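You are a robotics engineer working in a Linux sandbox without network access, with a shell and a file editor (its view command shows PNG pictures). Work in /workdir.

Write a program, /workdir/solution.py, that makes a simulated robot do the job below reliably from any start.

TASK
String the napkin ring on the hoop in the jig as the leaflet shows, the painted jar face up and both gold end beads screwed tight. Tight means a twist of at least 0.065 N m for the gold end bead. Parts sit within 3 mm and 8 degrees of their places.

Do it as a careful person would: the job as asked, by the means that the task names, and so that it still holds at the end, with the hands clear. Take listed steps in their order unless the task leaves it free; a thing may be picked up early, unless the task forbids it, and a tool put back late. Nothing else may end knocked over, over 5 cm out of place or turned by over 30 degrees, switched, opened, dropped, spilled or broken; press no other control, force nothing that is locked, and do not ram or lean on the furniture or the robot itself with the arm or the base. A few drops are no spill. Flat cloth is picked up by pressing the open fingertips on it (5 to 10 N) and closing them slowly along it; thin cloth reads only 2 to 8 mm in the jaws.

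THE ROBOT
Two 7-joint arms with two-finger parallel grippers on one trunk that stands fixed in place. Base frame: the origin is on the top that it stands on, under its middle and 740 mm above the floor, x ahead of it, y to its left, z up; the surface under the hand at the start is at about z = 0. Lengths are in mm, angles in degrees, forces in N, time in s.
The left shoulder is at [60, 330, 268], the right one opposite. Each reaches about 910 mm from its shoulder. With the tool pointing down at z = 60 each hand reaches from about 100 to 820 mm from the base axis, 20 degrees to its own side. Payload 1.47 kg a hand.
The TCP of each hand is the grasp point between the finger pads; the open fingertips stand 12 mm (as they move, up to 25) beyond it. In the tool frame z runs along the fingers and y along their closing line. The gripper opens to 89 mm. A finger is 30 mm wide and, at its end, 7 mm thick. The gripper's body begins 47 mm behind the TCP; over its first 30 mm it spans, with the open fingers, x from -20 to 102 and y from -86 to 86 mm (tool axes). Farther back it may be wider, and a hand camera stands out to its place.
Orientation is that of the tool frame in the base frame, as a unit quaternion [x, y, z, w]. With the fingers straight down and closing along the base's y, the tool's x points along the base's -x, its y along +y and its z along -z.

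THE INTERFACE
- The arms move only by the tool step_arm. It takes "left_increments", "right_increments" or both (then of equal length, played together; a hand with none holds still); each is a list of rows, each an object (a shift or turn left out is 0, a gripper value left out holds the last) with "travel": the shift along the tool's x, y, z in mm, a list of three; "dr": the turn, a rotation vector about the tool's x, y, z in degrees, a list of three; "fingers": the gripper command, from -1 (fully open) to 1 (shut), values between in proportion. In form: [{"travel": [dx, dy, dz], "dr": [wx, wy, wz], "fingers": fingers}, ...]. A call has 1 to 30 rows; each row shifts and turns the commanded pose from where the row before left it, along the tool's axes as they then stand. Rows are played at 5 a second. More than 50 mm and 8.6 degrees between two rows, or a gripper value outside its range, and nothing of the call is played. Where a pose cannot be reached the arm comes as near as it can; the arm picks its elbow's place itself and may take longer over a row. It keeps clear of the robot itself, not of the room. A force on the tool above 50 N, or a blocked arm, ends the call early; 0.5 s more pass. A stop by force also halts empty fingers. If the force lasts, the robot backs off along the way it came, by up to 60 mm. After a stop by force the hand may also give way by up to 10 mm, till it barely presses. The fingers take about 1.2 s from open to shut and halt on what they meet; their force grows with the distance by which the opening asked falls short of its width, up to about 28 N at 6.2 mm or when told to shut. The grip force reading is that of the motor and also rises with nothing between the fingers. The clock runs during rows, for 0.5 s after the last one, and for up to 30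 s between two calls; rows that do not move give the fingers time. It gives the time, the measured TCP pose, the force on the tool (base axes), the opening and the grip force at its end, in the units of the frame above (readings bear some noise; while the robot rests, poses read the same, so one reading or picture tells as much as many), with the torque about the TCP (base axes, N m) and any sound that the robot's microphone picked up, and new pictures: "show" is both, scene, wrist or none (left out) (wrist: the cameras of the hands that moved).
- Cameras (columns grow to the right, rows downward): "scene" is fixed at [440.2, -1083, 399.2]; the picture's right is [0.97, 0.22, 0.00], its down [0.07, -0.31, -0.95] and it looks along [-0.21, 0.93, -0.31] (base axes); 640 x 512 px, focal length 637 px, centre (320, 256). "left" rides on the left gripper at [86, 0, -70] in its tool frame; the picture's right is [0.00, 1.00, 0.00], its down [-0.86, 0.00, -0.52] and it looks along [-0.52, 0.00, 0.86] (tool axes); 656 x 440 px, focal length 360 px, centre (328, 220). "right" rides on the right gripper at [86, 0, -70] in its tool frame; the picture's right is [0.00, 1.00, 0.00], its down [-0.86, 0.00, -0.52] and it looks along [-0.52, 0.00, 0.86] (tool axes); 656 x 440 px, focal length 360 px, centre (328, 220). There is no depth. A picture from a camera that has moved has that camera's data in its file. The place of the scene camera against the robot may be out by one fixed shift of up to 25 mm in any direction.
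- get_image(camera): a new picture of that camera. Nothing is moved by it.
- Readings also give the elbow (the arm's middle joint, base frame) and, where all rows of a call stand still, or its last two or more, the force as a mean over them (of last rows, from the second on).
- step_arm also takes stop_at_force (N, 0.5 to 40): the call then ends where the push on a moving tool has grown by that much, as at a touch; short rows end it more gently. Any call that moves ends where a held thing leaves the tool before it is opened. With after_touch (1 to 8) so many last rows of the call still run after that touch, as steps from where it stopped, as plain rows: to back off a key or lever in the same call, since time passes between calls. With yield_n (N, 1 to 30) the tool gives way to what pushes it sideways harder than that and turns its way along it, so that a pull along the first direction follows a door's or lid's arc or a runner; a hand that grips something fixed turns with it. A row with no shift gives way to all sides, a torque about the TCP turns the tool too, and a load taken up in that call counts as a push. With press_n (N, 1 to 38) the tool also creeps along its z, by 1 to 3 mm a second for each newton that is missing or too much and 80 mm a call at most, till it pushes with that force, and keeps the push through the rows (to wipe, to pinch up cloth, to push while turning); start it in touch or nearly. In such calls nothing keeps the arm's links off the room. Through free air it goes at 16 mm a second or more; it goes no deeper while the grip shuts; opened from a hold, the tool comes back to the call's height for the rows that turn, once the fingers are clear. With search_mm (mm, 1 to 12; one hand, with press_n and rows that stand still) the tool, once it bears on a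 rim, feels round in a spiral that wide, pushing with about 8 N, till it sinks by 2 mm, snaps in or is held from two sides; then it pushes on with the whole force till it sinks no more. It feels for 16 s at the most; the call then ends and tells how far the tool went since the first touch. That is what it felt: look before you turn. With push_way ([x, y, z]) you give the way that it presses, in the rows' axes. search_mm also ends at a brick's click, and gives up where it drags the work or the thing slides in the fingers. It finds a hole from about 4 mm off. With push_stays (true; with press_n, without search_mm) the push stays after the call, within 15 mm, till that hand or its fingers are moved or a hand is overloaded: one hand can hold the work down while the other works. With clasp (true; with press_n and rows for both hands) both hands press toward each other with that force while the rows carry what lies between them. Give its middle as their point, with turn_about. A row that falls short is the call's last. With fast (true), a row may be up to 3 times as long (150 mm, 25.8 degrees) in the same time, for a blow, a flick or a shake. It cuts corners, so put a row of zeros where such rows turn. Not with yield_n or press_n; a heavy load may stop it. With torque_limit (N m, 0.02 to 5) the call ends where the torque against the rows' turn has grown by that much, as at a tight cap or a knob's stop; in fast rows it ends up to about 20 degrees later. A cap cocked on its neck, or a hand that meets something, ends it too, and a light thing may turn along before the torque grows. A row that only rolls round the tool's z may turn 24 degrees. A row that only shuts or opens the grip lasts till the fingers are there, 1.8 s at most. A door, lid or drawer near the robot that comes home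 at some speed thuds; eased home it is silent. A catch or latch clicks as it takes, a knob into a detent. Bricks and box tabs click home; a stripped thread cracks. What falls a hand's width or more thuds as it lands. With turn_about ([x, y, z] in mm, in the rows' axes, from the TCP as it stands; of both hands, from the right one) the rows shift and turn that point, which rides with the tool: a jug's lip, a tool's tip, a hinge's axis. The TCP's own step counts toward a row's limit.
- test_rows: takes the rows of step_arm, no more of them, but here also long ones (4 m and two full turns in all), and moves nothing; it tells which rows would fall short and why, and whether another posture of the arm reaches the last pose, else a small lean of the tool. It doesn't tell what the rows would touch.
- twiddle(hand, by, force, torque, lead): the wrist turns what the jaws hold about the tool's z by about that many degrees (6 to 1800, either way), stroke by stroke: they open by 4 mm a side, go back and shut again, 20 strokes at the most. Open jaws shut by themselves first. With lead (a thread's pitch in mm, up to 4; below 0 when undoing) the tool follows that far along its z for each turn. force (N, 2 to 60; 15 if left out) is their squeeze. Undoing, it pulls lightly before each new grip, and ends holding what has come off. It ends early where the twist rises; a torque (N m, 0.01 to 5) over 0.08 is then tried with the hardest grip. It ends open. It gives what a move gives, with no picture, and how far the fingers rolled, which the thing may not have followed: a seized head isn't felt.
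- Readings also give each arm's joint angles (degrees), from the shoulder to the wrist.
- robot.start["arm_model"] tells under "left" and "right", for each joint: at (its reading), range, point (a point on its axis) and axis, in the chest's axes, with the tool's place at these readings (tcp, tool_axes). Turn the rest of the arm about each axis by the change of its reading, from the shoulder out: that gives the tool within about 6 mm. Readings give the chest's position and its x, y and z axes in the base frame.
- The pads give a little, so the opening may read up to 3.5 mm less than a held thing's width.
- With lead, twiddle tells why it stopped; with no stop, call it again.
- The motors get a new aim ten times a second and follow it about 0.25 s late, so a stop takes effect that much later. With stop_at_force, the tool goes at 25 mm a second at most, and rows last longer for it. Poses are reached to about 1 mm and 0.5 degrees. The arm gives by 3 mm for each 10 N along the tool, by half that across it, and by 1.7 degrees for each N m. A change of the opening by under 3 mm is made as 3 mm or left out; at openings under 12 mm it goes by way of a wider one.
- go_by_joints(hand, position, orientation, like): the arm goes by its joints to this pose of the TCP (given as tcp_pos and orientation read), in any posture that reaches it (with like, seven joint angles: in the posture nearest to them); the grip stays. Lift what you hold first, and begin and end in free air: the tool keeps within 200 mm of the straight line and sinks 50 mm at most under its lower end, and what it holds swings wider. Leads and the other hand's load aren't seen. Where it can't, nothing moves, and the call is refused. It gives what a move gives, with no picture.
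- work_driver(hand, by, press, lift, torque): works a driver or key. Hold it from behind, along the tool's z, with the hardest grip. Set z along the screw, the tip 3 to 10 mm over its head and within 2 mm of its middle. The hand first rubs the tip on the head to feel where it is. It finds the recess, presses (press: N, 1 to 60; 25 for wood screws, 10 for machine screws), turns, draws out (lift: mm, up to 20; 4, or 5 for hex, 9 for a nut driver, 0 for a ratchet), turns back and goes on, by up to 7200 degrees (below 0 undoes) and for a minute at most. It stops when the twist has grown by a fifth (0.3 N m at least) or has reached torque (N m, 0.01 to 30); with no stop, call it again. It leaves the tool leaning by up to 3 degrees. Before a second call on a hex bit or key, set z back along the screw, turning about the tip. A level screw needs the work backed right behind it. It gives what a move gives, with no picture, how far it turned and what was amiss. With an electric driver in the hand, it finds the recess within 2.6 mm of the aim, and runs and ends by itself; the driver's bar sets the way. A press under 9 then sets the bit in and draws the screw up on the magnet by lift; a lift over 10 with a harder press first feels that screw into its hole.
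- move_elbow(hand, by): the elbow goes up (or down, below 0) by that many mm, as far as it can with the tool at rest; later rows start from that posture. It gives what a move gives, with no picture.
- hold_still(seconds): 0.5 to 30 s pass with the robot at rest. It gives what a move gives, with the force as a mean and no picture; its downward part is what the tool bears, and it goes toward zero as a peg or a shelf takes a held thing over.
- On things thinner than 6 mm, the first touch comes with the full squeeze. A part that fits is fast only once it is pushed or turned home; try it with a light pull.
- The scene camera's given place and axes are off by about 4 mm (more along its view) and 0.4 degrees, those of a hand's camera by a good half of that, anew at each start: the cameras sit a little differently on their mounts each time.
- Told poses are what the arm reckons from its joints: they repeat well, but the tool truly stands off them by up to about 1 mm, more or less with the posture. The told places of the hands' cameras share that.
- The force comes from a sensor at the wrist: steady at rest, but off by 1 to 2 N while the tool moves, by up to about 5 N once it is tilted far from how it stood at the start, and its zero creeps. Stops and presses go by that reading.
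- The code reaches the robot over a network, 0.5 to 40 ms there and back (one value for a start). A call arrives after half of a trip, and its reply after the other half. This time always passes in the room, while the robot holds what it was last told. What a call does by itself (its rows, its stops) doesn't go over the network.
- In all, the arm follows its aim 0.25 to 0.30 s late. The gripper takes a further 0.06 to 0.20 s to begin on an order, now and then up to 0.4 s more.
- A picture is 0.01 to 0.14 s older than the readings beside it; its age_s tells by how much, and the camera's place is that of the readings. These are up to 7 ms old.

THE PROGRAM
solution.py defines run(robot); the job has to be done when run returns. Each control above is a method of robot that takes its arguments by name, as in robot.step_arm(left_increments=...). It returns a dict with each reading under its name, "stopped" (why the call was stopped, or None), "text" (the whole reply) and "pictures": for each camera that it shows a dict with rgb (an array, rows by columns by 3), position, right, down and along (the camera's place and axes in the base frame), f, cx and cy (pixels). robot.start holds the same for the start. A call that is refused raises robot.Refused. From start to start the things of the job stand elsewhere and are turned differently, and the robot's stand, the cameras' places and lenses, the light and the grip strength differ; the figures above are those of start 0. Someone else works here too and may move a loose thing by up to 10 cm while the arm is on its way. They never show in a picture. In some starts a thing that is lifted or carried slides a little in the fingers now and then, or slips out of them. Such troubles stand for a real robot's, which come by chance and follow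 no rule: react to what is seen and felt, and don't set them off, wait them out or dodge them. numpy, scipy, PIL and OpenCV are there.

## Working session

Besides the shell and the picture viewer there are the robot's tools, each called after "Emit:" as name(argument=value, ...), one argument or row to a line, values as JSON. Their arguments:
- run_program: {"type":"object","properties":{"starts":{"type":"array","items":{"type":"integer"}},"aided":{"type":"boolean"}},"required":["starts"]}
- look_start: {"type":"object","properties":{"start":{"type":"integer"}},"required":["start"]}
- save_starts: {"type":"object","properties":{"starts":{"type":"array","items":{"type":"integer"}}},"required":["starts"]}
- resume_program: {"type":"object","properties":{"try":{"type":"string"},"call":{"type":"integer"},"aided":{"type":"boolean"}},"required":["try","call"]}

Start 0 reads:
t: 0.0
left_tcp_pos: [388.9, -42.2, 324.7]
left_orientation: [0.001, 1.0, 0.0, 0.0]
left_wrist_force: [0.0, 0.0, 0.0]
left_moment: [0.0, 0.0, 0.0]
left_gripper_width: 88.8
left_finger_force: 0.1
left_joint angles: [42.4, 3.4, 6.3, 97.1, -0.4, 79.5, -131.3]
left_elbow: [106.9, 278.8, 557.2]
right_tcp_pos: [398.5, -501.7, 344.6]
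right_orientation: [0.0, 1.0, 0.0, 0.001]
right_wrist_force: [0.0, 0.0, 0.0]
right_moment: [0.0, 0.0, 0.0]
right_gripper_width: 88.8
right_finger_force: 0.1
right_joint angles: [-68.0, -23.7, 32.7, 116.8, 12.7, 83.5, 141.0]
right_elbow: [57.1, -247.9, 554.1]
chest position: [0.1, -0.0, 267.8]
chest axes: [[1.0, 0.0, 0.0], [0.0, 1.0, 0.0], [0.0, 0.0, 1.0]]
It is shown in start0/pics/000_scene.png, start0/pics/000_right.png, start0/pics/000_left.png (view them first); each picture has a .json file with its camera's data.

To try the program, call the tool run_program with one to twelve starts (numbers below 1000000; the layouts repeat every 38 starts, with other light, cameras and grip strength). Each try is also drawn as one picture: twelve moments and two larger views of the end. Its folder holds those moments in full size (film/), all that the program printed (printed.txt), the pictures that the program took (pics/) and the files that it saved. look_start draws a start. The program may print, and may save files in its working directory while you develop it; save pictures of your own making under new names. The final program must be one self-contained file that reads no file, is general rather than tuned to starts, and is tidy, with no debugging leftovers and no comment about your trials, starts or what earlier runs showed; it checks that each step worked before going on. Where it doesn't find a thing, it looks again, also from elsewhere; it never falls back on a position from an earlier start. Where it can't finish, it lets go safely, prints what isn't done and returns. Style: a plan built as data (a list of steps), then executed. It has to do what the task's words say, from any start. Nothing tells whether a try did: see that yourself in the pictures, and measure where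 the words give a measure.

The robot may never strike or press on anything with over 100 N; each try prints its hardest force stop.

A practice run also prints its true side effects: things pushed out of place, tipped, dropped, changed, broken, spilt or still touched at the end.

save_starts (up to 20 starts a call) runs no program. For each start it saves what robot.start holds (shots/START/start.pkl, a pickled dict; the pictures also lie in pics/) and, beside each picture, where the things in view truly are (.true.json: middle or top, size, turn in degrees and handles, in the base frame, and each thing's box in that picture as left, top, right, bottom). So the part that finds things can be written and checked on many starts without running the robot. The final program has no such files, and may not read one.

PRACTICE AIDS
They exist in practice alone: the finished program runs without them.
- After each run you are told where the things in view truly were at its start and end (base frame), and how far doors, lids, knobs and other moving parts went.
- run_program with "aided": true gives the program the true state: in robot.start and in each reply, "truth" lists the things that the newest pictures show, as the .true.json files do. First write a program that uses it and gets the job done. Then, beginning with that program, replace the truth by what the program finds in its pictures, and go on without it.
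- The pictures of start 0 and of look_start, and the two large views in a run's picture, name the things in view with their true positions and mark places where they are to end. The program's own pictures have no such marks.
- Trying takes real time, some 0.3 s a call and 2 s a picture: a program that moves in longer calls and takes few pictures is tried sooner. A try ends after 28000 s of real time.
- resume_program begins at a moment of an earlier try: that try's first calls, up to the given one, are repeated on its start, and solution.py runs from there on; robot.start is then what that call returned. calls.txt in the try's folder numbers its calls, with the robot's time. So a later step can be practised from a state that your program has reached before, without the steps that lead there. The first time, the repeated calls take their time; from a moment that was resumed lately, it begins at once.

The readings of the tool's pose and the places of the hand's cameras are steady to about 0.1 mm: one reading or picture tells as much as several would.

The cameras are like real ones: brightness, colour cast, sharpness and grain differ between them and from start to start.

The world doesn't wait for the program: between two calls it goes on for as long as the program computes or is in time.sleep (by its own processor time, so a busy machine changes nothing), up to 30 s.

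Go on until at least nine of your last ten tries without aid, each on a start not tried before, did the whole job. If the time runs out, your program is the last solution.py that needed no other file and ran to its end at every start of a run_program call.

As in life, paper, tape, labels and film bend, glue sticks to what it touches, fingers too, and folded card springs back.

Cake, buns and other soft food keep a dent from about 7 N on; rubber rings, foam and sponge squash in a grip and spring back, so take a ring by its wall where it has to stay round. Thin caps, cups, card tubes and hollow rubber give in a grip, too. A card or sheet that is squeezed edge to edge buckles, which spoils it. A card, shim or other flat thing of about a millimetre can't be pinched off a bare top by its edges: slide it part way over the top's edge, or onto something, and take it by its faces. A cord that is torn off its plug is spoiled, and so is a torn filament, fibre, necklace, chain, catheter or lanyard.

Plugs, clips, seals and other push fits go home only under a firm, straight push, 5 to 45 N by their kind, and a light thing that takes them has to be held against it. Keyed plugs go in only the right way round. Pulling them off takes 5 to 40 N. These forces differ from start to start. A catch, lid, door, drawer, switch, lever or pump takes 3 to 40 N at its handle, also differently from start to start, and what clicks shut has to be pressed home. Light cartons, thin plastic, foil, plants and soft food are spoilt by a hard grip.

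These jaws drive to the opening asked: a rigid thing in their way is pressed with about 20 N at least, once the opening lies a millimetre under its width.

```bash
cd /workdir; ls -laR . | head -50; cat start0/pics/*.json
```

```text
.:
total 16
drwxr-xr-x  4 agent agent 4096 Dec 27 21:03 .
drwxr-xr-x 22 root  root  4096 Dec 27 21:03 ..
drwxr-xr-x  2 agent agent 4096 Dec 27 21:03 pics
drwxr-xr-x  3 agent agent 4096 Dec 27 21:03 start0

./pics:
total 8
drwxr-xr-x 2 agent agent 4096 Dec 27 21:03 .
drwxr-xr-x 4 agent agent 4096 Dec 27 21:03 ..

./start0:
total 12
drwxr-xr-x 3 agent agent 4096 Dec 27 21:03 .
drwxr-xr-x 4 agent agent 4096 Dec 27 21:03 ..
drwxr-xr-x 2 agent agent 4096 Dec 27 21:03 pics

./start0/pics:
total 1396
drwxr-xr-x 2 agent agent   4096 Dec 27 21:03 .
drwxr-xr-x 3 agent agent   4096 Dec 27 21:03 ..
-rw-r--r-- 1 agent agent    194 Jan  1  1970 000_left.json
-rw-r--r-- 1 agent agent 449556 Jan  1  1970 000_left.png
-rw-r--r-- 1 agent agent    193 Jan  1  1970 000_right.json
-rw-r--r-- 1 agent agent 409893 Jan  1  1970 000_right.png
-rw-r--r-- 1 agent agent    196 Jan  1  1970 000_scene.json
-rw-r--r-- 1 agent agent 541074 Jan  1  1970 000_scene.png
{"position": [303.4, -41.6, 395.5], "right": [0.0017, 1.0, -0.0007], "down": [0.8549, -0.0011, 0.5187], "along": [0.5187, -0.0015, -0.8549], "f": 360.2, "cx": 328.0, "cy": 220.0, "age_s": 0.036}{"position": [313.3, -502.2, 412.7], "right": [-0.001, 1.0, -0.0019], "down": [0.8543, 0.0018, 0.5197], "along": [0.5197, -0.001, -0.8543], "f": 360.2, "cx": 328.0, "cy": 220.0, "age_s": 0.037}{"position": [440.2, -1083.0, 399.2], "right": [0.9749, 0.2225, 0.0], "down": [0.0699, -0.3063, -0.9494], "along": [-0.2112, 0.9256, -0.3142], "f": 636.9, "cx": 320.0, "cy": 256.0, "age_s": 0.017}
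```

View /workdir/start0/pics/000_scene.png

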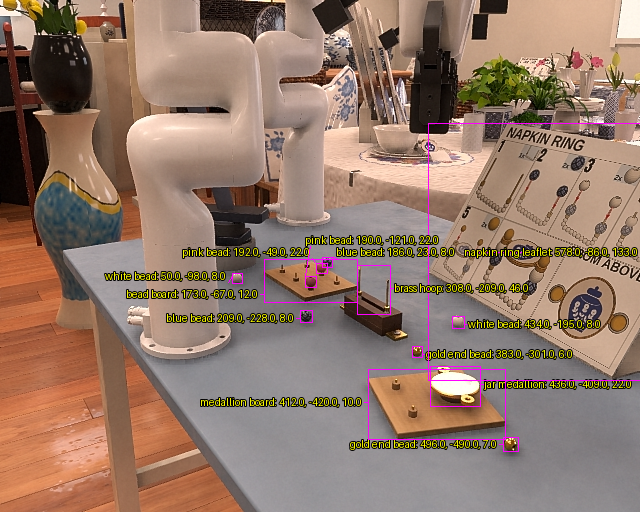

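View /workdir/start0/pics/000_right.png

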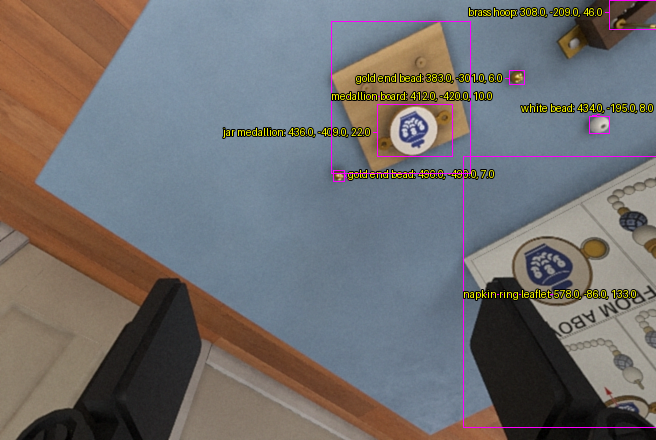

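View /workdir/start0/pics/000_left.png

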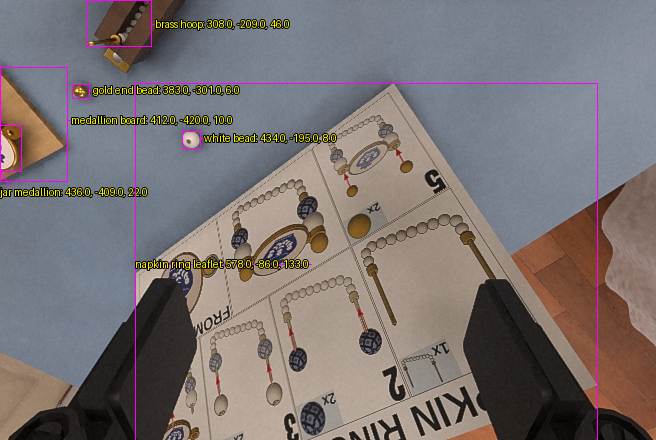

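Emit:
save_starts(
  starts=[0,1,2,3,4,5,6,7,8,9,10,11,12,13,14,15,16,17,18,19],
)

```text
shots/0: start.pkl, pics/000_scene.true.json, pics/000_right.true.json, pics/000_left.true.json
shots/1: start.pkl, pics/000_scene.true.json, pics/000_right.true.json, pics/000_left.true.json
shots/2: start.pkl, pics/000_scene.true.json, pics/000_right.true.json, pics/000_left.true.json
shots/3: start.pkl, pics/000_scene.true.json, pics/000_right.true.json, pics/000_left.true.json
shots/4: start.pkl, pics/000_scene.true.json, pics/000_right.true.json, pics/000_left.true.json
shots/5: start.pkl, pics/000_scene.true.json, pics/000_right.true.json, pics/000_left.true.json
shots/6: start.pkl, pics/000_scene.true.json, pics/000_right.true.json, pics/000_left.true.json
shots/7: start.pkl, pics/000_scene.true.json, pics/000_right.true.json, pics/000_left.true.json
shots/8: start.pkl, pics/000_scene.true.json, pics/000_right.true.json, pics/000_left.true.json
shots/9: start.pkl, pics/000_scene.true.json, pics/000_right.true.json, pics/000_left.true.json
shots/10: start.pkl, pics/000_scene.true.json, pics/000_right.true.json, pics/000_left.true.json
shots/11: start.pkl, pics/000_scene.true.json, pics/000_right.true.json, pics/000_left.true.json
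shots/12: start.pkl, pics/000_scene.true.json, pics/000_right.true.json, pics/000_left.true.json
shots/13: start.pkl, pics/000_scene.true.json, pics/000_right.true.json, pics/000_left.true.json
shots/14: start.pkl, pics/000_scene.true.json, pics/000_right.true.json, pics/000_left.true.json
shots/15: start.pkl, pics/000_scene.true.json, pics/000_right.true.json, pics/000_left.true.json
shots/16: start.pkl, pics/000_scene.true.json, pics/000_right.true.json, pics/000_left.true.json
shots/17: start.pkl, pics/000_scene.true.json, pics/000_right.true.json, pics/000_left.true.json
shots/18: start.pkl, pics/000_scene.true.json, pics/000_right.true.json, pics/000_left.true.json
shots/19: start.pkl, pics/000_scene.true.json, pics/000_right.true.json, pics/000_left.true.json
```

Emit:
look_start(
  start=1,
)

```text
t: 0.0
left_tcp_pos: [344.8, 184.6, 344.3]
left_orientation: [0.002, 1.0, 0.0, 0.0]
left_wrist_force: [0.0, 0.0, 0.0]
left_moment: [0.0, 0.0, 0.0]
left_gripper_width: 88.8
left_finger_force: 0.2
left_joint angles: [53.9, -33.1, -19.3, 125.9, -10.4, 85.8, -141.8]
left_elbow: [4.0, 436.0, 541.1]
right_tcp_pos: [371.3, -124.1, 317.4]
right_orientation: [0.001, 1.0, 0.0, 0.0]
right_wrist_force: [0.0, 0.0, 0.0]
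right_moment: [0.0, 0.0, 0.0]
right_gripper_width: 88.8
right_finger_force: 0.1
right_joint angles: [63.3, -23.0, -24.5, 122.5, -9.5, 78.7, -137.5]
right_elbow: [48.0, -402.9, 556.1]
chest position: [-0.1, 0.1, 268.0]
chest axes: [[1.0, -0.0002, 0.0], [0.0002, 1.0, 0.0], [0.0, 0.0, 1.0]]
pictures: runs/002_start1/pics/000_scene.png, runs/002_start1/pics/000_right.png, runs/002_start1/pics/000_left.png
```

```bash
cd /workdir; ls shots/0 shots/0/pics; cat shots/0/pics/000_scene.true.json; echo; python3 -c "
import pickle
d=pickle.load(open('shots/0/start.pkl','rb'))
for k,v in d.items():
    if k!='pictures': print(k,':',v)
print(d['pictures']['left'].keys())
"; nproc; free -g; python3 -V; pip list 2>/dev/null
```

```text
shots/0:
pics
start.pkl

shots/0/pics:
000_left.json
000_left.png
000_left.true.json
000_right.json
000_right.png
000_right.true.json
000_scene.json
000_scene.png
000_scene.true.json
{"time_s": 0.0, "things": [{"name": "white bead", "centre": [50.0, -98.0, 8.0], "size": [18.0, 18.0, 16.0], "yaw": 110.0, "tilt": 0, "foot_top_z": [0.0, 16.0], "box": [232, 273, 242, 283]}, {"name": "blue bead", "centre": [209.0, -228.0, 8.0], "size": [18.0, 18.0, 16.0], "yaw": -172.0, "tilt": 0, "foot_top_z": [0.0, 16.0], "box": [300, 310, 312, 322]}, {"name": "blue bead", "centre": [186.0, 23.0, 8.0], "size": [18.0, 18.0, 16.0], "yaw": 86.0, "tilt": 0, "foot_top_z": [0.0, 16.0], "box": [322, 257, 332, 267]}, {"name": "white bead", "centre": [434.0, -195.0, 8.0], "size": [18.0, 18.0, 16.0], "yaw": 57.0, "tilt": 0, "foot_top_z": [0.0, 16.0], "box": [452, 316, 464, 328]}, {"name": "jar medallion", "centre": [436.0, -409.0, 22.0], "size": [84.0, 58.0, 4.0], "yaw": -65.0, "tilt": 0, "foot_top_z": [20.0, 25.0], "box": [430, 366, 480, 406]}, {"name": "gold end bead", "centre":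 [383.0, -301.0, 6.0], "size": [14.0, 14.0, 13.0], "yaw": -138.0, "tilt": 0, "foot_top_z": [0.0, 13.0], "box": [412, 346, 422, 357]}, {"name": "gold end bead", "centre": [496.0, -490.0, 7.0], "size": [14.0, 14.0, 13.0], "yaw": -141.0, "tilt": 90, "foot_top_z": [-3.0, 16.0], "box": [503, 437, 518, 451]}, {"name": "napkin ring leaflet", "centre": [578.0, -86.0, 133.0], "size": [420.0, 193.0, 265.0], "yaw": -53.0, "tilt": 0, "foot_top_z": [0.0, 265.0], "box": [428, 123, 640, 380]}, {"name": "medallion board", "centre": [412.0, -420.0, 10.0], "size": [120.0, 124.0, 20.0], "yaw": -65.0, "tilt": 0, "foot_top_z": [0.0, 20.0], "box": [368, 369, 505, 439]}, {"name": "brass hoop", "centre": [308.0, -209.0, 46.0], "size": [78.0, 8.0, 69.0], "yaw": -45.0, "tilt": 0, "foot_top_z": [12.0, 81.0], "box": [357, 265, 390, 314]}, {"name": "pink bead", "centre": [192.0, -49.0, 22.0], "size": [18.0, 18.0, 16.0], "yaw": -45.0, "tilt": 0, "foot_top_z": [14.0, 30.0], "box": [316, 263, 327, 273]}, {"name": "pink bead", "centre": [190.0, -121.0, 22.0], "size": [18.0, 18.0, 16.0], "yaw": -45.0, "tilt": 0, "foot_top_z": [14.0, 30.0], "box": [305, 276, 316, 287]}, {"name": "bead board", "centre": [173.0, -67.0, 12.0], "size": [150.0, 104.0, 23.0], "yaw": -45.0, "tilt": 0, "foot_top_z": [0.0, 23.0], "box": [264, 259, 357, 302]}]}
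stopped : None
text : t: 0.0
left_tcp_pos: [388.9, -42.2, 324.7]
left_orientation: [0.001, 1.0, 0.0, 0.0]
left_wrist_force: [0.0, 0.0, 0.0]
left_moment: [0.0, 0.0, 0.0]
left_gripper_width: 88.8
left_finger_force: 0.1
left_joint angles: [42.4, 3.4, 6.3, 97.1, -0.4, 79.5, -131.3]
left_elbow: [106.9, 278.8, 557.2]
right_tcp_pos: [398.5, -501.7, 344.6]
right_orientation: [0.0, 1.0, 0.0, 0.001]
right_wrist_force: [0.0, 0.0, 0.0]
right_moment: [0.0, 0.0, 0.0]
right_gripper_width: 88.8
right_finger_force: 0.1
right_joint angles: [-68.0, -23.7, 32.7, 116.8, 12.7, 83.5, 141.0]
right_elbow: [57.1, -247.9, 554.1]
chest position: [0.1, -0.0, 267.8]
chest axes: [[1.0, 0.0, 0.0], [0.0, 1.0, 0.0], [0.0, 0.0, 1.0]]
t : 0.0
left_tcp_pos : [388.9, -42.2, 324.7]
left_orientation : [0.001, 1.0, 0.0, 0.0]
left_wrist_force : [0.0, 0.0, 0.0]
left_moment : [0.0, 0.0, 0.0]
left_gripper_width : 88.8
left_finger_force : 0.1
left_joint angles : [42.4, 3.4, 6.3, 97.1, -0.4, 79.5, -131.3]
left_elbow : [106.9, 278.8, 557.2]
right_tcp_pos : [398.5, -501.7, 344.6]
right_orientation : [0.0, 1.0, 0.0, 0.001]
right_wrist_force : [0.0, 0.0, 0.0]
right_moment : [0.0, 0.0, 0.0]
right_gripper_width : 88.8
right_finger_force : 0.1
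right_joint angles : [-68.0, -23.7, 32.7, 116.8, 12.7, 83.5, 141.0]
right_elbow : [57.1, -247.9, 554.1]
chest position : [0.1, -0.0, 267.8]
chest axes : [[1.0, 0.0, 0.0], [0.0, 1.0, 0.0], [0.0, 0.0, 1.0]]
arm_model : {'left': {'at': [42.43, 3.4, 6.34, 97.07, -0.42, 79.54, -131.28], 'range': [[-175.0, 175.0], [-116.0, 118.0], [-175.0, 175.0], [-3.0, 181.0], [-175.0, 175.0], [-95.0, 178.0], [-175.0, 175.0]], 'point': [[60.0, 330.0, 0.0], [60.0, 330.0, 0.0], [72.8, 318.3, 292.5], [107.4, 278.8, 289.4], [338.7, 15.1, 303.5], [338.7, 15.1, 303.5], [388.8, -42.1, 206.5]], 'axis': [[0.0, 0.0, -1.0], [0.6747, 0.7381, 0.0], [-0.0438, 0.04, -0.9982], [0.7519, 0.6592, -0.0065], [-0.6474, 0.7402, 0.1815], [0.7528, 0.6582, 0.0007], [-0.0006, -0.0004, 1.0]], 'slides': [False, False, False, False, False, False, False], 'tcp': [388.9, -42.1, 56.7], 'tool_axes': [[-1.0, 0.0021, -0.0006], [0.0021, 1.0, 0.0004], [0.0006, 0.0004, -1.0]]}, 'right': {'at': [-67.98, -23.74, 32.69, 116.85, 12.66, 83.52, 140.99], 'range': [[-175.0, 175.0], [-116.0, 118.0], [-175.0, 175.0], [-3.0, 181.0], [-175.0, 175.0], [-95.0, 178.0], [-175.0, 175.0]], 'point': [[60.0, -330.0, 0.0], [60.0, -330.0, 0.0], [15.8, -220.6, 268.2], [57.2, -247.5, 286.0], [339.1, -453.7, 323.1], [339.1, -453.7, 323.1], [398.3, -501.6, 226.3]], 'axis': [[0.0, 0.0, 1.0], [0.927, 0.375, 0.0], [-0.151, 0.3732, 0.9154], [0.5948, 0.7739, -0.2175], [0.7727, -0.625, -0.1111], [0.629, 0.7774, 0.0004], [0.0017, -0.0009, -1.0]], 'slides': [False, False, False, False, False, False, False], 'tcp': [398.5, -501.7, 76.5], 'tool_axes': [[-1.0, -0.0006, -0.0017], [-0.0006, 1.0, -0.0009], [0.0017, -0.0009, -1.0]]}}
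dict_keys(['position', 'right', 'down', 'along', 'f', 'cx', 'cy', 'age_s', 'rgb'])
2
               total        used        free      shared  buff/cache   available
Mem:               3           0           3           0           0           3
Swap:              0           0           0
Python 3.13.15
```

View /workdir/runs/002_start1/pics/000_scene.png

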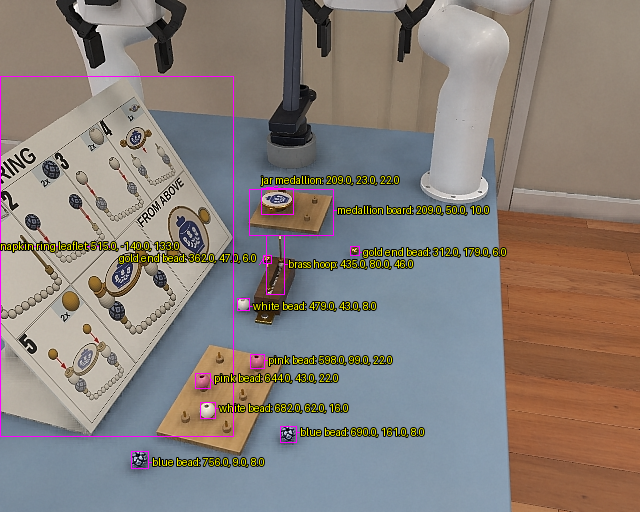

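View /workdir/runs/002_start1/pics/000_left.png

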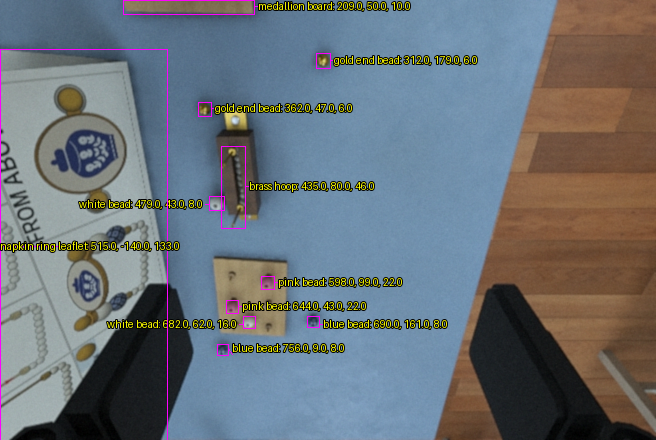

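Emit:
save_starts(
  starts=[20,21,22,23,24,25,26,27,28,29,30,31,32,33,34,35,36,37,38,39],
)

```text
shots/20: start.pkl, pics/000_scene.true.json, pics/000_right.true.json, pics/000_left.true.json
shots/21: start.pkl, pics/000_scene.true.json, pics/000_right.true.json, pics/000_left.true.json
shots/22: start.pkl, pics/000_scene.true.json, pics/000_right.true.json, pics/000_left.true.json
shots/23: start.pkl, pics/000_scene.true.json, pics/000_right.true.json, pics/000_left.true.json
shots/24: start.pkl, pics/000_scene.true.json, pics/000_right.true.json, pics/000_left.true.json
shots/25: start.pkl, pics/000_scene.true.json, pics/000_right.true.json, pics/000_left.true.json
shots/26: start.pkl, pics/000_scene.true.json, pics/000_right.true.json, pics/000_left.true.json
shots/27: start.pkl, pics/000_scene.true.json, pics/000_right.true.json, pics/000_left.true.json
shots/28: start.pkl, pics/000_scene.true.json, pics/000_right.true.json, pics/000_left.true.json
shots/29: start.pkl, pics/000_scene.true.json, pics/000_right.true.json, pics/000_left.true.json
shots/30: start.pkl, pics/000_scene.true.json, pics/000_right.true.json, pics/000_left.true.json
shots/31: start.pkl, pics/000_scene.true.json, pics/000_right.true.json, pics/000_left.true.json
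shots/32: start.pkl, pics/000_scene.true.json, pics/000_right.true.json, pics/000_left.true.json
shots/33: start.pkl, pics/000_scene.true.json, pics/000_right.true.json, pics/000_left.true.json
shots/34: start.pkl, pics/000_scene.true.json, pics/000_right.true.json, pics/000_left.true.json
shots/35: start.pkl, pics/000_scene.true.json, pics/000_right.true.json, pics/000_left.true.json
shots/36: start.pkl, pics/000_scene.true.json, pics/000_right.true.json, pics/000_left.true.json
shots/37: start.pkl, pics/000_scene.true.json, pics/000_right.true.json, pics/000_left.true.json
shots/38: start.pkl, pics/000_scene.true.json, pics/000_right.true.json, pics/000_left.true.json
shots/39: start.pkl, pics/000_scene.true.json, pics/000_right.true.json, pics/000_left.true.json
```

```bash
cd /workdir; cat > tab.py <<'E'
import json,pickle,sys
import numpy as np
for s in map(int,sys.argv[1:]):
    d=pickle.load(open(f'shots/{s}/start.pkl','rb'))
    T={}
    for c in ['scene','left','right']:
        for t in json.load(open(f'shots/{s}/pics/000_{c}.true.json'))['things']:
            T[(t['name'],tuple(t['centre']))]=t
    print('==',s,'L',d['left_tcp_pos'],'R',d['right_tcp_pos'],'cam',d['pictures']['scene']['position'])
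    print('  '+'; '.join(f"{k[0].replace(' bead','').replace('napkin ring ','')} {int(t['centre'][0])},{int(t['centre'][1])},{int(t['centre'][2])} y{int(t['yaw'])}"+(f" t{t['tilt']}" if t['tilt'] else '') for k,t in sorted(T.items())))
E
python3 tab.py $(seq 0 19)
```

```text
== 0 L [388.9, -42.2, 324.7] R [398.5, -501.7, 344.6] cam [  440.2 -1083.    399.2]
  bead board 173,-67,12 y-45; blue 186,23,8 y86; blue 209,-228,8 y-172; brass hoop 308,-209,46 y-45; gold end 383,-301,6 y-138; gold end 496,-490,7 y-141 t90; jar medallion 436,-409,22 y-65; medallion board 412,-420,10 y-65; leaflet 578,-86,133 y-53; pink 190,-121,22 y-45; pink 192,-49,22 y-45; white 50,-98,8 y110; white 434,-195,8 y57
== 1 L [344.8, 184.6, 344.3] R [371.3, -124.1, 317.4] cam [1143.9  285.6  599.4]
  blue 690,161,8 y149; blue 756,9,8 y79; brass hoop 435,80,46 y180; gold end 312,179,6 y12; gold end 362,47,6 y133; jar medallion 209,23,22 y179; medallion board 209,50,10 y179; leaflet 515,-140,133 y175; pink 598,99,22 y175; pink 644,43,22 y175; white 479,43,8 y-77; white 682,62,16 y-138
== 2 L [463.1, 4.0, 257.4] R [458.3, -449.3, 279.8] cam [1056.7 -559.6  675.4]
  bead board 320,-140,12 y1; blue 206,12,8 y-143; blue 320,-166,22 y1; brass hoop 465,-80,46 y0; gold end 525,13,6 y-110; gold end 530,-244,14 y129; jar medallion 551,-150,22 y13; medallion board 558,-176,10 y13; leaflet 560,213,133 y10; pink 319,-114,22 y1; pink 370,-165,22 y1; white 270,-167,22 y1; white 625,52,8 y2
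== 3 L [411.5, 212.1, 317.1] R [303.1, -103.0, 257.3] cam [1083.8  269.4  807.5]
  bead board 634,187,12 y-154; blue 611,155,16 y-79; blue 786,-25,8 y-137; brass hoop 535,80,46 y180; gold end 330,4,6 y62; gold end 399,162,6 y0; jar medallion 398,38,22 y-180; medallion board 398,65,10 y-180; leaflet 518,-188,133 y162; pink 578,188,22 y-154; pink 645,164,22 y-154; white 588,3,8 y148; white 727,196,8 y91 t180
== 4 L [353.3, 299.3, 337.5] R [462.7, 18.7, 294.1] cam [-15.1 144.5 952.4]
  bead board 281,261,12 y-76; blue 256,255,22 y-76; blue 294,316,22 y-76; brass hoop 220,35,46 y-90; gold end 188,34,6 y-131; gold end 321,-61,6 y-154; jar medallion 135,-141,22 y-53; leaflet 512,69,133 y-88; pink 269,207,22 y-76; pink 307,268,22 y-76; white 244,303,22 y-76; white 345,208,16 y66
== 5 L [390.2, 39.4, 293.7] R [373.4, -451.4, 353.1] cam [-40.7 -57.8 996.1]
  bead board 159,21,12 y-97; blue 133,24,22 y-97; blue 318,183,8 y23; brass hoop 270,-115,46 y-90; gold end 241,-205,6 y81; jar medallion 367,-308,22 y-78; medallion board 341,-314,10 y-78; leaflet 554,-28,133 y-88; pink 128,-26,22 y-97; pink 185,18,22 y-97; white 139,73,22 y-97; white 402,-169,8 y23
== 6 L [380.6, 263.6, 293.0] R [390.1, -33.5, 311.8] cam [1195.9  360.9  607.8]
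  bead board 648,182,12 y169; blue 653,207,22 y169; blue 708,125,16 y-12; brass hoop 535,80,46 y180; gold end 260,84,6 y149; gold end 571,40,6 y27; jar medallion 357,108,22 y-173; medallion board 354,135,10 y-173; leaflet 595,-182,133 y167; pink 604,217,22 y169; pink 643,156,22 y169; white 449,125,8 y7 t66; white 702,198,22 y169
== 7 L [521.2, 74.7, 353.3] R [464.3, -391.4, 273.6] cam [-271.6  450.7  674. ]
  blue 135,146,22 y-93; gold end 219,-165,6 y10; jar medallion 288,-274,22 y-86; medallion board 261,-276,10 y-86; leaflet 515,-69,133 y-91; white 215,26,8 y122; white 266,-42,8 y-121
== 8 L [374.7, 272.1, 327.8] R [384.5, -74.4, 301.3] cam [1085.3  176.1  716.6]
  bead board 663,110,12 y-159; blue 536,104,8 y-111; blue 727,122,16 y-91; brass hoop 435,80,46 y180; gold end 213,204,6 y73; gold end 462,42,6 y-55; jar medallion 218,51,22 y-173; medallion board 214,78,10 y-173; leaflet 505,-180,133 y164; pink 607,116,22 y-159; pink 673,86,22 y-159; white 345,-3,8 y-1; white 687,148,16 y159
== 9 L [441.6, 137.8, 287.3] R [421.0, -191.8, 274.5] cam [1203.3 -206.1  379. ]
  bead board 285,-66,12 y4; blue 207,1,8 y-123 t90; blue 310,-171,8 y-61; brass hoop 465,-80,46 y0; gold end 557,23,6 y-110; gold end 578,55,6 y-81; jar medallion 695,-58,22 y-7; medallion board 692,-84,10 y-7; leaflet 558,189,133 y1; pink 283,-40,22 y4; pink 337,-89,22 y4; white 237,-95,22 y4; white 448,-25,8 y35
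== 10 L [459.6, 57.6, 346.3] R [427.2, -303.5, 276.9] cam [ -96.5 -470.   848.4]
  bead board 253,159,12 y-122; blue 231,173,22 y-122; blue 313,227,8 y-4; brass hoop 220,-65,46 y-90; gold end 141,-138,6 y-82; jar medallion 236,-222,22 y-89; medallion board 209,-222,10 y-89; leaflet 497,16,133 y-86; pink 205,130,22 y-122; pink 275,145,22 y-122; white 273,187,16 y-112; white 355,-55,8 y50
== 11 L [462.1, -20.8, 276.1] R [67.6, -730.8, 318.0] cam [ 683.7 -991.9  432.5]
  bead board 138,-160,12 y-34; blue 32,-203,8 y-57; blue 87,4,8 y-74; brass hoop 237,-279,46 y-45; gold end 249,-447,6 y87; gold end 284,-406,6 y-47 t129; jar medallion 405,-373,22 y-63; leaflet 439,-65,133 y-28; pink 152,-138,22 y-34; pink 164,-209,22 y-34; white 108,-164,16 y59 t114; white 194,-166,22 y-34
== 12 L [361.3, 289.6, 318.2] R [388.2, -49.2, 303.5] cam [1222.8  330.7  583.1]
  blue 752,154,22 y-179; blue 823,82,16 y146; brass hoop 535,80,46 y180; gold end 275,174,6 y5; gold end 525,0,6 y0; jar medallion 345,41,22 y-177; medallion board 344,68,10 y-177; leaflet 555,-145,133 y180; white 438,55,8 y81; white 589,152,8 y-136
== 13 L [494.6, 89.7, 270.4] R [388.4, -251.3, 314.4] cam [-305.   372.   620.7]
  bead board 177,-34,12 y-79; blue 178,32,16 y-146; brass hoop 270,-115,46 y-90; gold end 188,-230,6 y149; gold end 405,-309,6 y110; jar medallion 339,-273,22 y-92; medallion board 312,-271,10 y-92; leaflet 550,-115,133 y-83; pink 161,-88,22 y-79; pink 202,-29,22 y-79; white 150,130,8 y55; white 320,-107,8 y-109
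== 14 L [379.0, 99.1, 321.5] R [450.2, -294.2, 260.4] cam [-156.1 -267.5  713.6]
  bead board 349,-178,12 y-24; blue 196,14,8 y165; blue 329,-215,16 y68; brass hoop 465,-80,46 y0; gold end 491,-22,6 y66; gold end 655,-175,7 y129 t57; jar medallion 595,-59,22 y7; medallion board 599,-85,10 y7; leaflet 582,162,133 y-7; pink 359,-154,22 y-24; pink 384,-222,22 y-24; white 292,-181,22 y-24; white 375,-27,8 y38
== 15 L [409.4, 215.6, 309.5] R [362.9, -144.8, 321.1] cam [1031.8  476.6  703.6]
  bead board 695,62,12 y178; blue 707,72,16 y-4; blue 817,-15,8 y-177; brass hoop 535,80,46 y180; gold end 288,-39,6 y163; gold end 437,82,6 y-113 t180; jar medallion 329,143,22 y173; medallion board 332,170,10 y173; leaflet 672,-151,133 y180; pink 646,89,22 y178; pink 695,36,22 y178; white 524,18,8 y-18; white 688,147,8 y131
== 16 L [356.2, 532.6, 363.4] R [386.2, 62.3, 282.1] cam [535.1 818.  665.8]
  bead board 361,404,12 y-149; blue 348,426,22 y-149; blue 507,316,8 y43; brass hoop 251,223,46 y-135; gold end 325,287,6 y26; medallion board 118,125,10 y-158; leaflet 497,69,133 y-133; pink 305,401,22 y-149; pink 374,381,22 y-149; white 380,248,8 y84; white 477,425,8 y31 t90
== 17 L [383.3, 78.0, 291.3] R [388.3, -252.0, 319.5] cam [1064.7 -255.2  752.5]
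  bead board 224,-114,12 y6; blue 138,-14,8 y146 t66; blue 226,-140,22 y6; brass hoop 465,-80,46 y0; gold end 410,-9,6 y81; gold end 738,-177,6 y119; jar medallion 624,-116,22 y-28; medallion board 611,-140,10 y-28; leaflet 567,200,133 y5; pink 221,-88,22 y6; pink 276,-135,22 y6; white 177,-145,22 y6; white 378,-77,8 y-45
== 18 L [501.4, 15.1, 309.4] R [390.8, -383.9, 289.3] cam [ 696.5 -851.9  312.7]
  blue 73,27,8 y-135 t114; blue 239,-120,8 y72 t114; brass hoop 308,-209,46 y-45; gold end 252,-192,6 y62; gold end 563,-320,6 y-128; jar medallion 470,-252,22 y-27; medallion board 458,-276,10 y-27; leaflet 575,-106,133 y-49; pink 184,-6,22 y-26; pink 206,-75,22 y-26; white 116,-31,22 y-26; white 406,-143,8 y10
== 19 L [389.6, -41.7, 280.0] R [368.3, -524.6, 322.2] cam [ 430.7 -992.5  435.6]
  bead board 161,-8,12 y-54; blue 140,-23,22 y-54; blue 184,100,8 y10; brass hoop 272,-173,46 y-45; gold end 325,-238,6 y22; gold end 365,-407,14 y-62; jar medallion 397,-326,22 y-62; medallion board 373,-339,10 y-62; leaflet 483,25,133 y-30; pink 169,-64,22 y-54; pink 182,7,22 y-54; white 110,17,22 y-54; white 392,-153,8 y175
```

```bash
cd /workdir; python3 tab.py $(seq 20 39); cat > mont.py <<'E'
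import pickle,sys,numpy as np,cv2
cam=sys.argv[1]; out=sys.argv[2]; ss=list(map(int,sys.argv[3:]))
ims=[]
for s in ss:
    d=pickle.load(open(f'shots/{s}/start.pkl','rb'))
    im=np.ascontiguousarray(d['pictures'][cam]['rgb'][:,:,::-1]).copy()
    cv2.putText(im,str(s),(5,25),0,0.9,(0,255,255),2)
    ims.append(im)
while len(ims)%3: ims.append(ims[0]*0)
cv2.imwrite(out,np.vstack([np.hstack(ims[i:i+3]) for i in range(0,len(ims),3)]))
E
mkdir -p v; python3 mont.py scene v/m1.png 2 3 4 5 6 7 8 9 10
```

```text
== 20 L [443.2, 369.2, 271.7] R [450.4, -106.8, 260.3] cam [967.2 492.3 783.4]
  bead board 706,157,12 y-159; blue 683,202,16 y-30; blue 811,134,8 y-19 t90; brass hoop 535,80,46 y180; gold end 259,154,6 y89; gold end 631,24,6 y65; jar medallion 369,135,22 y-177; medallion board 367,162,10 y-177; leaflet 571,-171,133 y-174; pink 650,163,22 y-159; pink 715,133,22 y-159; white 548,-11,8 y-130; white 743,199,22 y-159
== 21 L [390.5, 31.1, 283.7] R [433.2, -329.7, 282.9] cam [1060.9 -436.5  564.8]
  bead board 239,-210,12 y-25; blue 199,-139,16 y-19; blue 218,-272,8 y-130; brass hoop 415,-80,46 y0; gold end 471,-182,6 y13; gold end 681,-135,6 y-106; jar medallion 593,-82,22 y14; medallion board 599,-108,10 y14; leaflet 345,155,133 y3; pink 250,-187,22 y-25; pink 274,-255,22 y-25; white 312,-94,8 y104; white 433,-21,8 y139
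== 22 L [462.7, 12.7, 323.8] R [256.7, -678.4, 267.1] cam [-211.4 1800.5  920.7]
  bead board 212,123,12 y-89; blue 391,159,8 y-19; brass hoop 270,-115,46 y-90; gold end 300,-382,6 y60; jar medallion 235,-272,22 y-104; leaflet 572,-132,133 y-99; pink 186,72,22 y-89; pink 238,123,22 y-89; white 185,172,22 y-89; white 384,-78,8 y-161
== 23 L [412.5, 209.3, 288.8] R [608.6, -98.3, 273.8] cam [-173.1  245.7  659.2]
  bead board 695,209,12 y-167; blue 770,180,16 y-77; blue 822,-36,8 y140; brass hoop 535,80,46 y180; gold end 271,-6,6 y114; gold end 418,44,6 y100; jar medallion 324,105,22 y-157; medallion board 313,130,10 y-157; leaflet 572,-225,133 y-164; pink 640,223,22 y-167; pink 701,184,22 y-167; white 635,-7,8 y-155; white 737,246,22 y-167
== 24 L [389.0, -42.6, 330.7] R [351.5, -480.7, 285.7] cam [-623.   244.2  850.3]
  bead board 161,-38,12 y-44; blue 74,-87,8 y142; blue 153,105,8 y-120; brass hoop 272,-173,46 y-45; gold end 237,-302,6 y-176; gold end 439,-397,6 y57; jar medallion 307,-322,22 y-29; medallion board 294,-346,10 y-29; leaflet 438,-6,133 y-49; pink 178,-19,22 y-44
== 25 L [455.0, -84.4, 292.1] R [404.4, -447.3, 339.3] cam [ 441.1 -996.7  588.4]
  blue 124,-46,8 y-66; blue 147,-250,8 y-114; brass hoop 237,-279,46 y-45; gold end 204,-309,6 y48; gold end 440,-482,6 y19; jar medallion 339,-398,22 y-52; medallion board 318,-414,10 y-52; leaflet 490,-162,133 y-34; white 125,-204,8 y-45; white 223,-199,8 y134
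== 26 L [462.6, 10.5, 348.0] R [367.5, -525.1, 346.8] cam [ 563.5 -892.5  449.1]
  bead board 188,34,12 y-35; blue 71,-94,8 y87; blue 103,104,8 y-99; brass hoop 272,-173,46 y-45; gold end 330,-298,6 y-175; gold end 393,-361,14 y-104; jar medallion 445,-289,22 y-55; medallion board 422,-305,10 y-55; leaflet 535,-24,133 y-51; pink 203,55,22 y-35; pink 213,-17,22 y-35; white 132,41,22 y-35; white 354,-70,8 y-56
== 27 L [390.4, 31.1, 317.8] R [433.3, -481.0, 294.6] cam [ -311.4 -1107.3   793.9]
  bead board 163,80,12 y-58; blue 141,67,22 y-58; blue 191,163,8 y137 t90; gold end 185,-337,14 y88; gold end 356,-149,6 y126; jar medallion 259,-266,22 y-78; medallion board 233,-272,10 y-78; leaflet 516,-44,133 y-96; white 315,-117,8 y-127
== 28 L [385.6, 68.3, 287.9] R [381.3, -260.7, 344.8] cam [ 952.6 -639.4  606.9]
  bead board 281,-56,12 y2; blue 173,-44,8 y116; blue 258,-121,8 y-50; brass hoop 465,-80,46 y0; gold end 542,-161,6 y23; gold end 710,-178,6 y-154; jar medallion 616,-8,22 y-27; medallion board 604,-32,10 y-27; leaflet 539,168,133 y1; pink 281,-30,22 y2; pink 332,-80,22 y2; white 320,-165,8 y-157; white 422,-14,8 y-63
== 29 L [371.0, 276.5, 352.1] R [388.4, -49.4, 336.1] cam [1110.2  624.1  589.1]
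  bead board 618,182,12 y149; blue 631,205,22 y149; blue 804,-8,8 y-42; brass hoop 535,80,46 y180; gold end 264,133,6 y-163; gold end 360,-34,6 y7; jar medallion 434,173,22 y-164; medallion board 427,199,10 y-164; leaflet 619,-168,133 y-179; pink 589,230,22 y149; pink 605,160,22 y149; white 528,-35,8 y-143; white 681,216,8 y-89
== 30 L [390.2, -25.1, 266.7] R [366.1, -525.9, 359.9] cam [ 630.1 -925.1  369.4]
  bead board 138,-103,12 y-45; blue 88,-18,8 y-153; blue 162,-308,8 y3; brass hoop 272,-244,46 y-45; gold end 481,-294,6 y-133; gold end 486,-407,6 y23; jar medallion 400,-342,22 y-69; medallion board 375,-351,10 y-69; leaflet 520,-99,133 y-46; pink 155,-156,22 y-45; pink 156,-84,22 y-45; white 68,-199,8 y159; white 377,-156,8 y-11
== 31 L [392.5, 246.2, 305.1] R [381.6, -84.9, 347.5] cam [1240.3  391.7  601.3]
  bead board 700,176,12 y-149; blue 664,243,8 y59 t90; blue 784,-36,8 y96; brass hoop 535,80,46 y180; gold end 309,-25,6 y79; gold end 443,171,6 y-5; jar medallion 365,156,22 y163; medallion board 374,182,10 y163; leaflet 619,-195,133 y170; pink 644,173,22 y-149; pink 713,154,22 y-149; white 623,50,8 y144; white 730,224,22 y-149
== 32 L [496.6, -25.4, 295.0] R [413.7, -488.9, 277.1] cam [-224.3  342.4  582.8]
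  blue 114,97,8 y87; blue 157,-141,16 y75; brass hoop 272,-173,46 y-45; gold end 223,-102,6 y-160; gold end 523,-285,6 y109; jar medallion 337,-330,22 y-40; medallion board 320,-350,10 y-40; leaflet 525,-23,133 y-63; pink 131,-258,22 y-69; white 104,-196,16 y138; white 295,-88,8 y82
== 33 L [389.5, -42.1, 327.2] R [376.6, -480.8, 337.7] cam [-388.1  -57.1  680.2]
  blue 63,-158,22 y-35; blue 148,3,8 y8; brass hoop 272,-244,46 y-45; gold end 211,-221,6 y-153; gold end 357,-158,6 y-90; jar medallion 427,-419,22 y-78; medallion board 400,-425,10 y-78; leaflet 481,-40,133 y-48; pink 93,-115,22 y-35; pink 104,-187,22 y-35; white 22,-129,22 y-35; white 134,-144,22 y-35
== 34 L [388.6, -49.8, 300.3] R [360.6, -554.5, 334.2] cam [ 498.4 -984.3  363.3]
  bead board 138,-103,12 y-45; blue 59,-127,8 y-63; blue 91,-11,8 y35; brass hoop 272,-244,46 y-45; gold end 469,-279,6 y30; gold end 504,-286,6 y154; jar medallion 455,-420,22 y-79; medallion board 429,-425,10 y-79; leaflet 490,-85,133 y-45; pink 155,-156,22 y-45; pink 156,-84,22 y-45; white 84,-86,22 y-45; white 249,-149,8 y118
== 35 L [389.0, -44.4, 343.5] R [410.2, -427.3, 358.1] cam [  470.3 -1000.8   514. ]
  bead board 111,-131,12 y-28; blue 120,10,8 y-69; blue 168,-104,16 y122; brass hoop 272,-244,46 y-45; gold end 196,-206,6 y-135; gold end 455,-448,6 y-51; jar medallion 411,-318,22 y-53; medallion board 390,-334,10 y-53; leaflet 440,-21,133 y-30; pink 123,-108,22 y-28; pink 143,-177,22 y-28; white 54,-130,22 y-28; white 338,-207,8 y117
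== 36 L [460.1, -48.1, 267.0] R [369.9, -551.6, 363.3] cam [ 614.5 -884.   595.7]
  bead board 138,-103,12 y-45; blue 139,6,8 y-27; blue 172,-218,8 y33; brass hoop 272,-244,46 y-45; gold end 303,-397,6 y143; gold end 377,-466,6 y89; jar medallion 441,-325,22 y-62; medallion board 417,-338,10 y-62; leaflet 408,-1,133 y-39; pink 155,-156,22 y-45; pink 156,-84,22 y-45; white 264,-185,8 y157; white 351,-214,8 y2
== 37 L [389.6, -40.2, 322.9] R [425.0, -480.5, 290.0] cam [ 786.5 -810.2  334.8]
  bead board 138,-103,12 y-45; blue 62,-164,8 y37; blue 101,43,8 y33; brass hoop 272,-244,46 y-45; gold end 307,-425,6 y-70; gold end 496,-336,6 y-10; jar medallion 419,-384,22 y-33; medallion board 405,-407,10 y-33; leaflet 496,-64,133 y-34; pink 155,-156,22 y-45; pink 156,-84,22 y-45; white 115,-226,8 y-36; white 346,-322,8 y121
== 38 L [459.5, -50.5, 233.4] R [414.5, -518.1, 286.1] cam [  685.5 -1010.3   325.9]
  bead board 173,-67,12 y-45; blue 186,23,8 y86; blue 209,-228,8 y-172; brass hoop 308,-209,46 y-45; gold end 383,-301,6 y-138; gold end 496,-490,7 y-141 t90; jar medallion 436,-409,22 y-65; medallion board 412,-420,10 y-65; leaflet 578,-86,133 y-53; pink 190,-121,22 y-45; pink 192,-49,22 y-45; white 50,-98,8 y110; white 434,-195,8 y56
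== 39 L [346.9, 181.4, 362.3] R [447.6, -118.0, 266.0] cam [979.5 377.2 766.5]
  bead board 646,69,12 y175; blue 690,161,8 y149; blue 756,9,8 y79; brass hoop 435,80,46 y180; gold end 312,179,6 y12; gold end 362,47,6 y133; jar medallion 209,23,22 y179; medallion board 209,50,10 y179; leaflet 515,-140,133 y175; pink 598,99,22 y175; pink 644,43,22 y175; white 479,43,8 y-77; white 682,62,16 y-138
```

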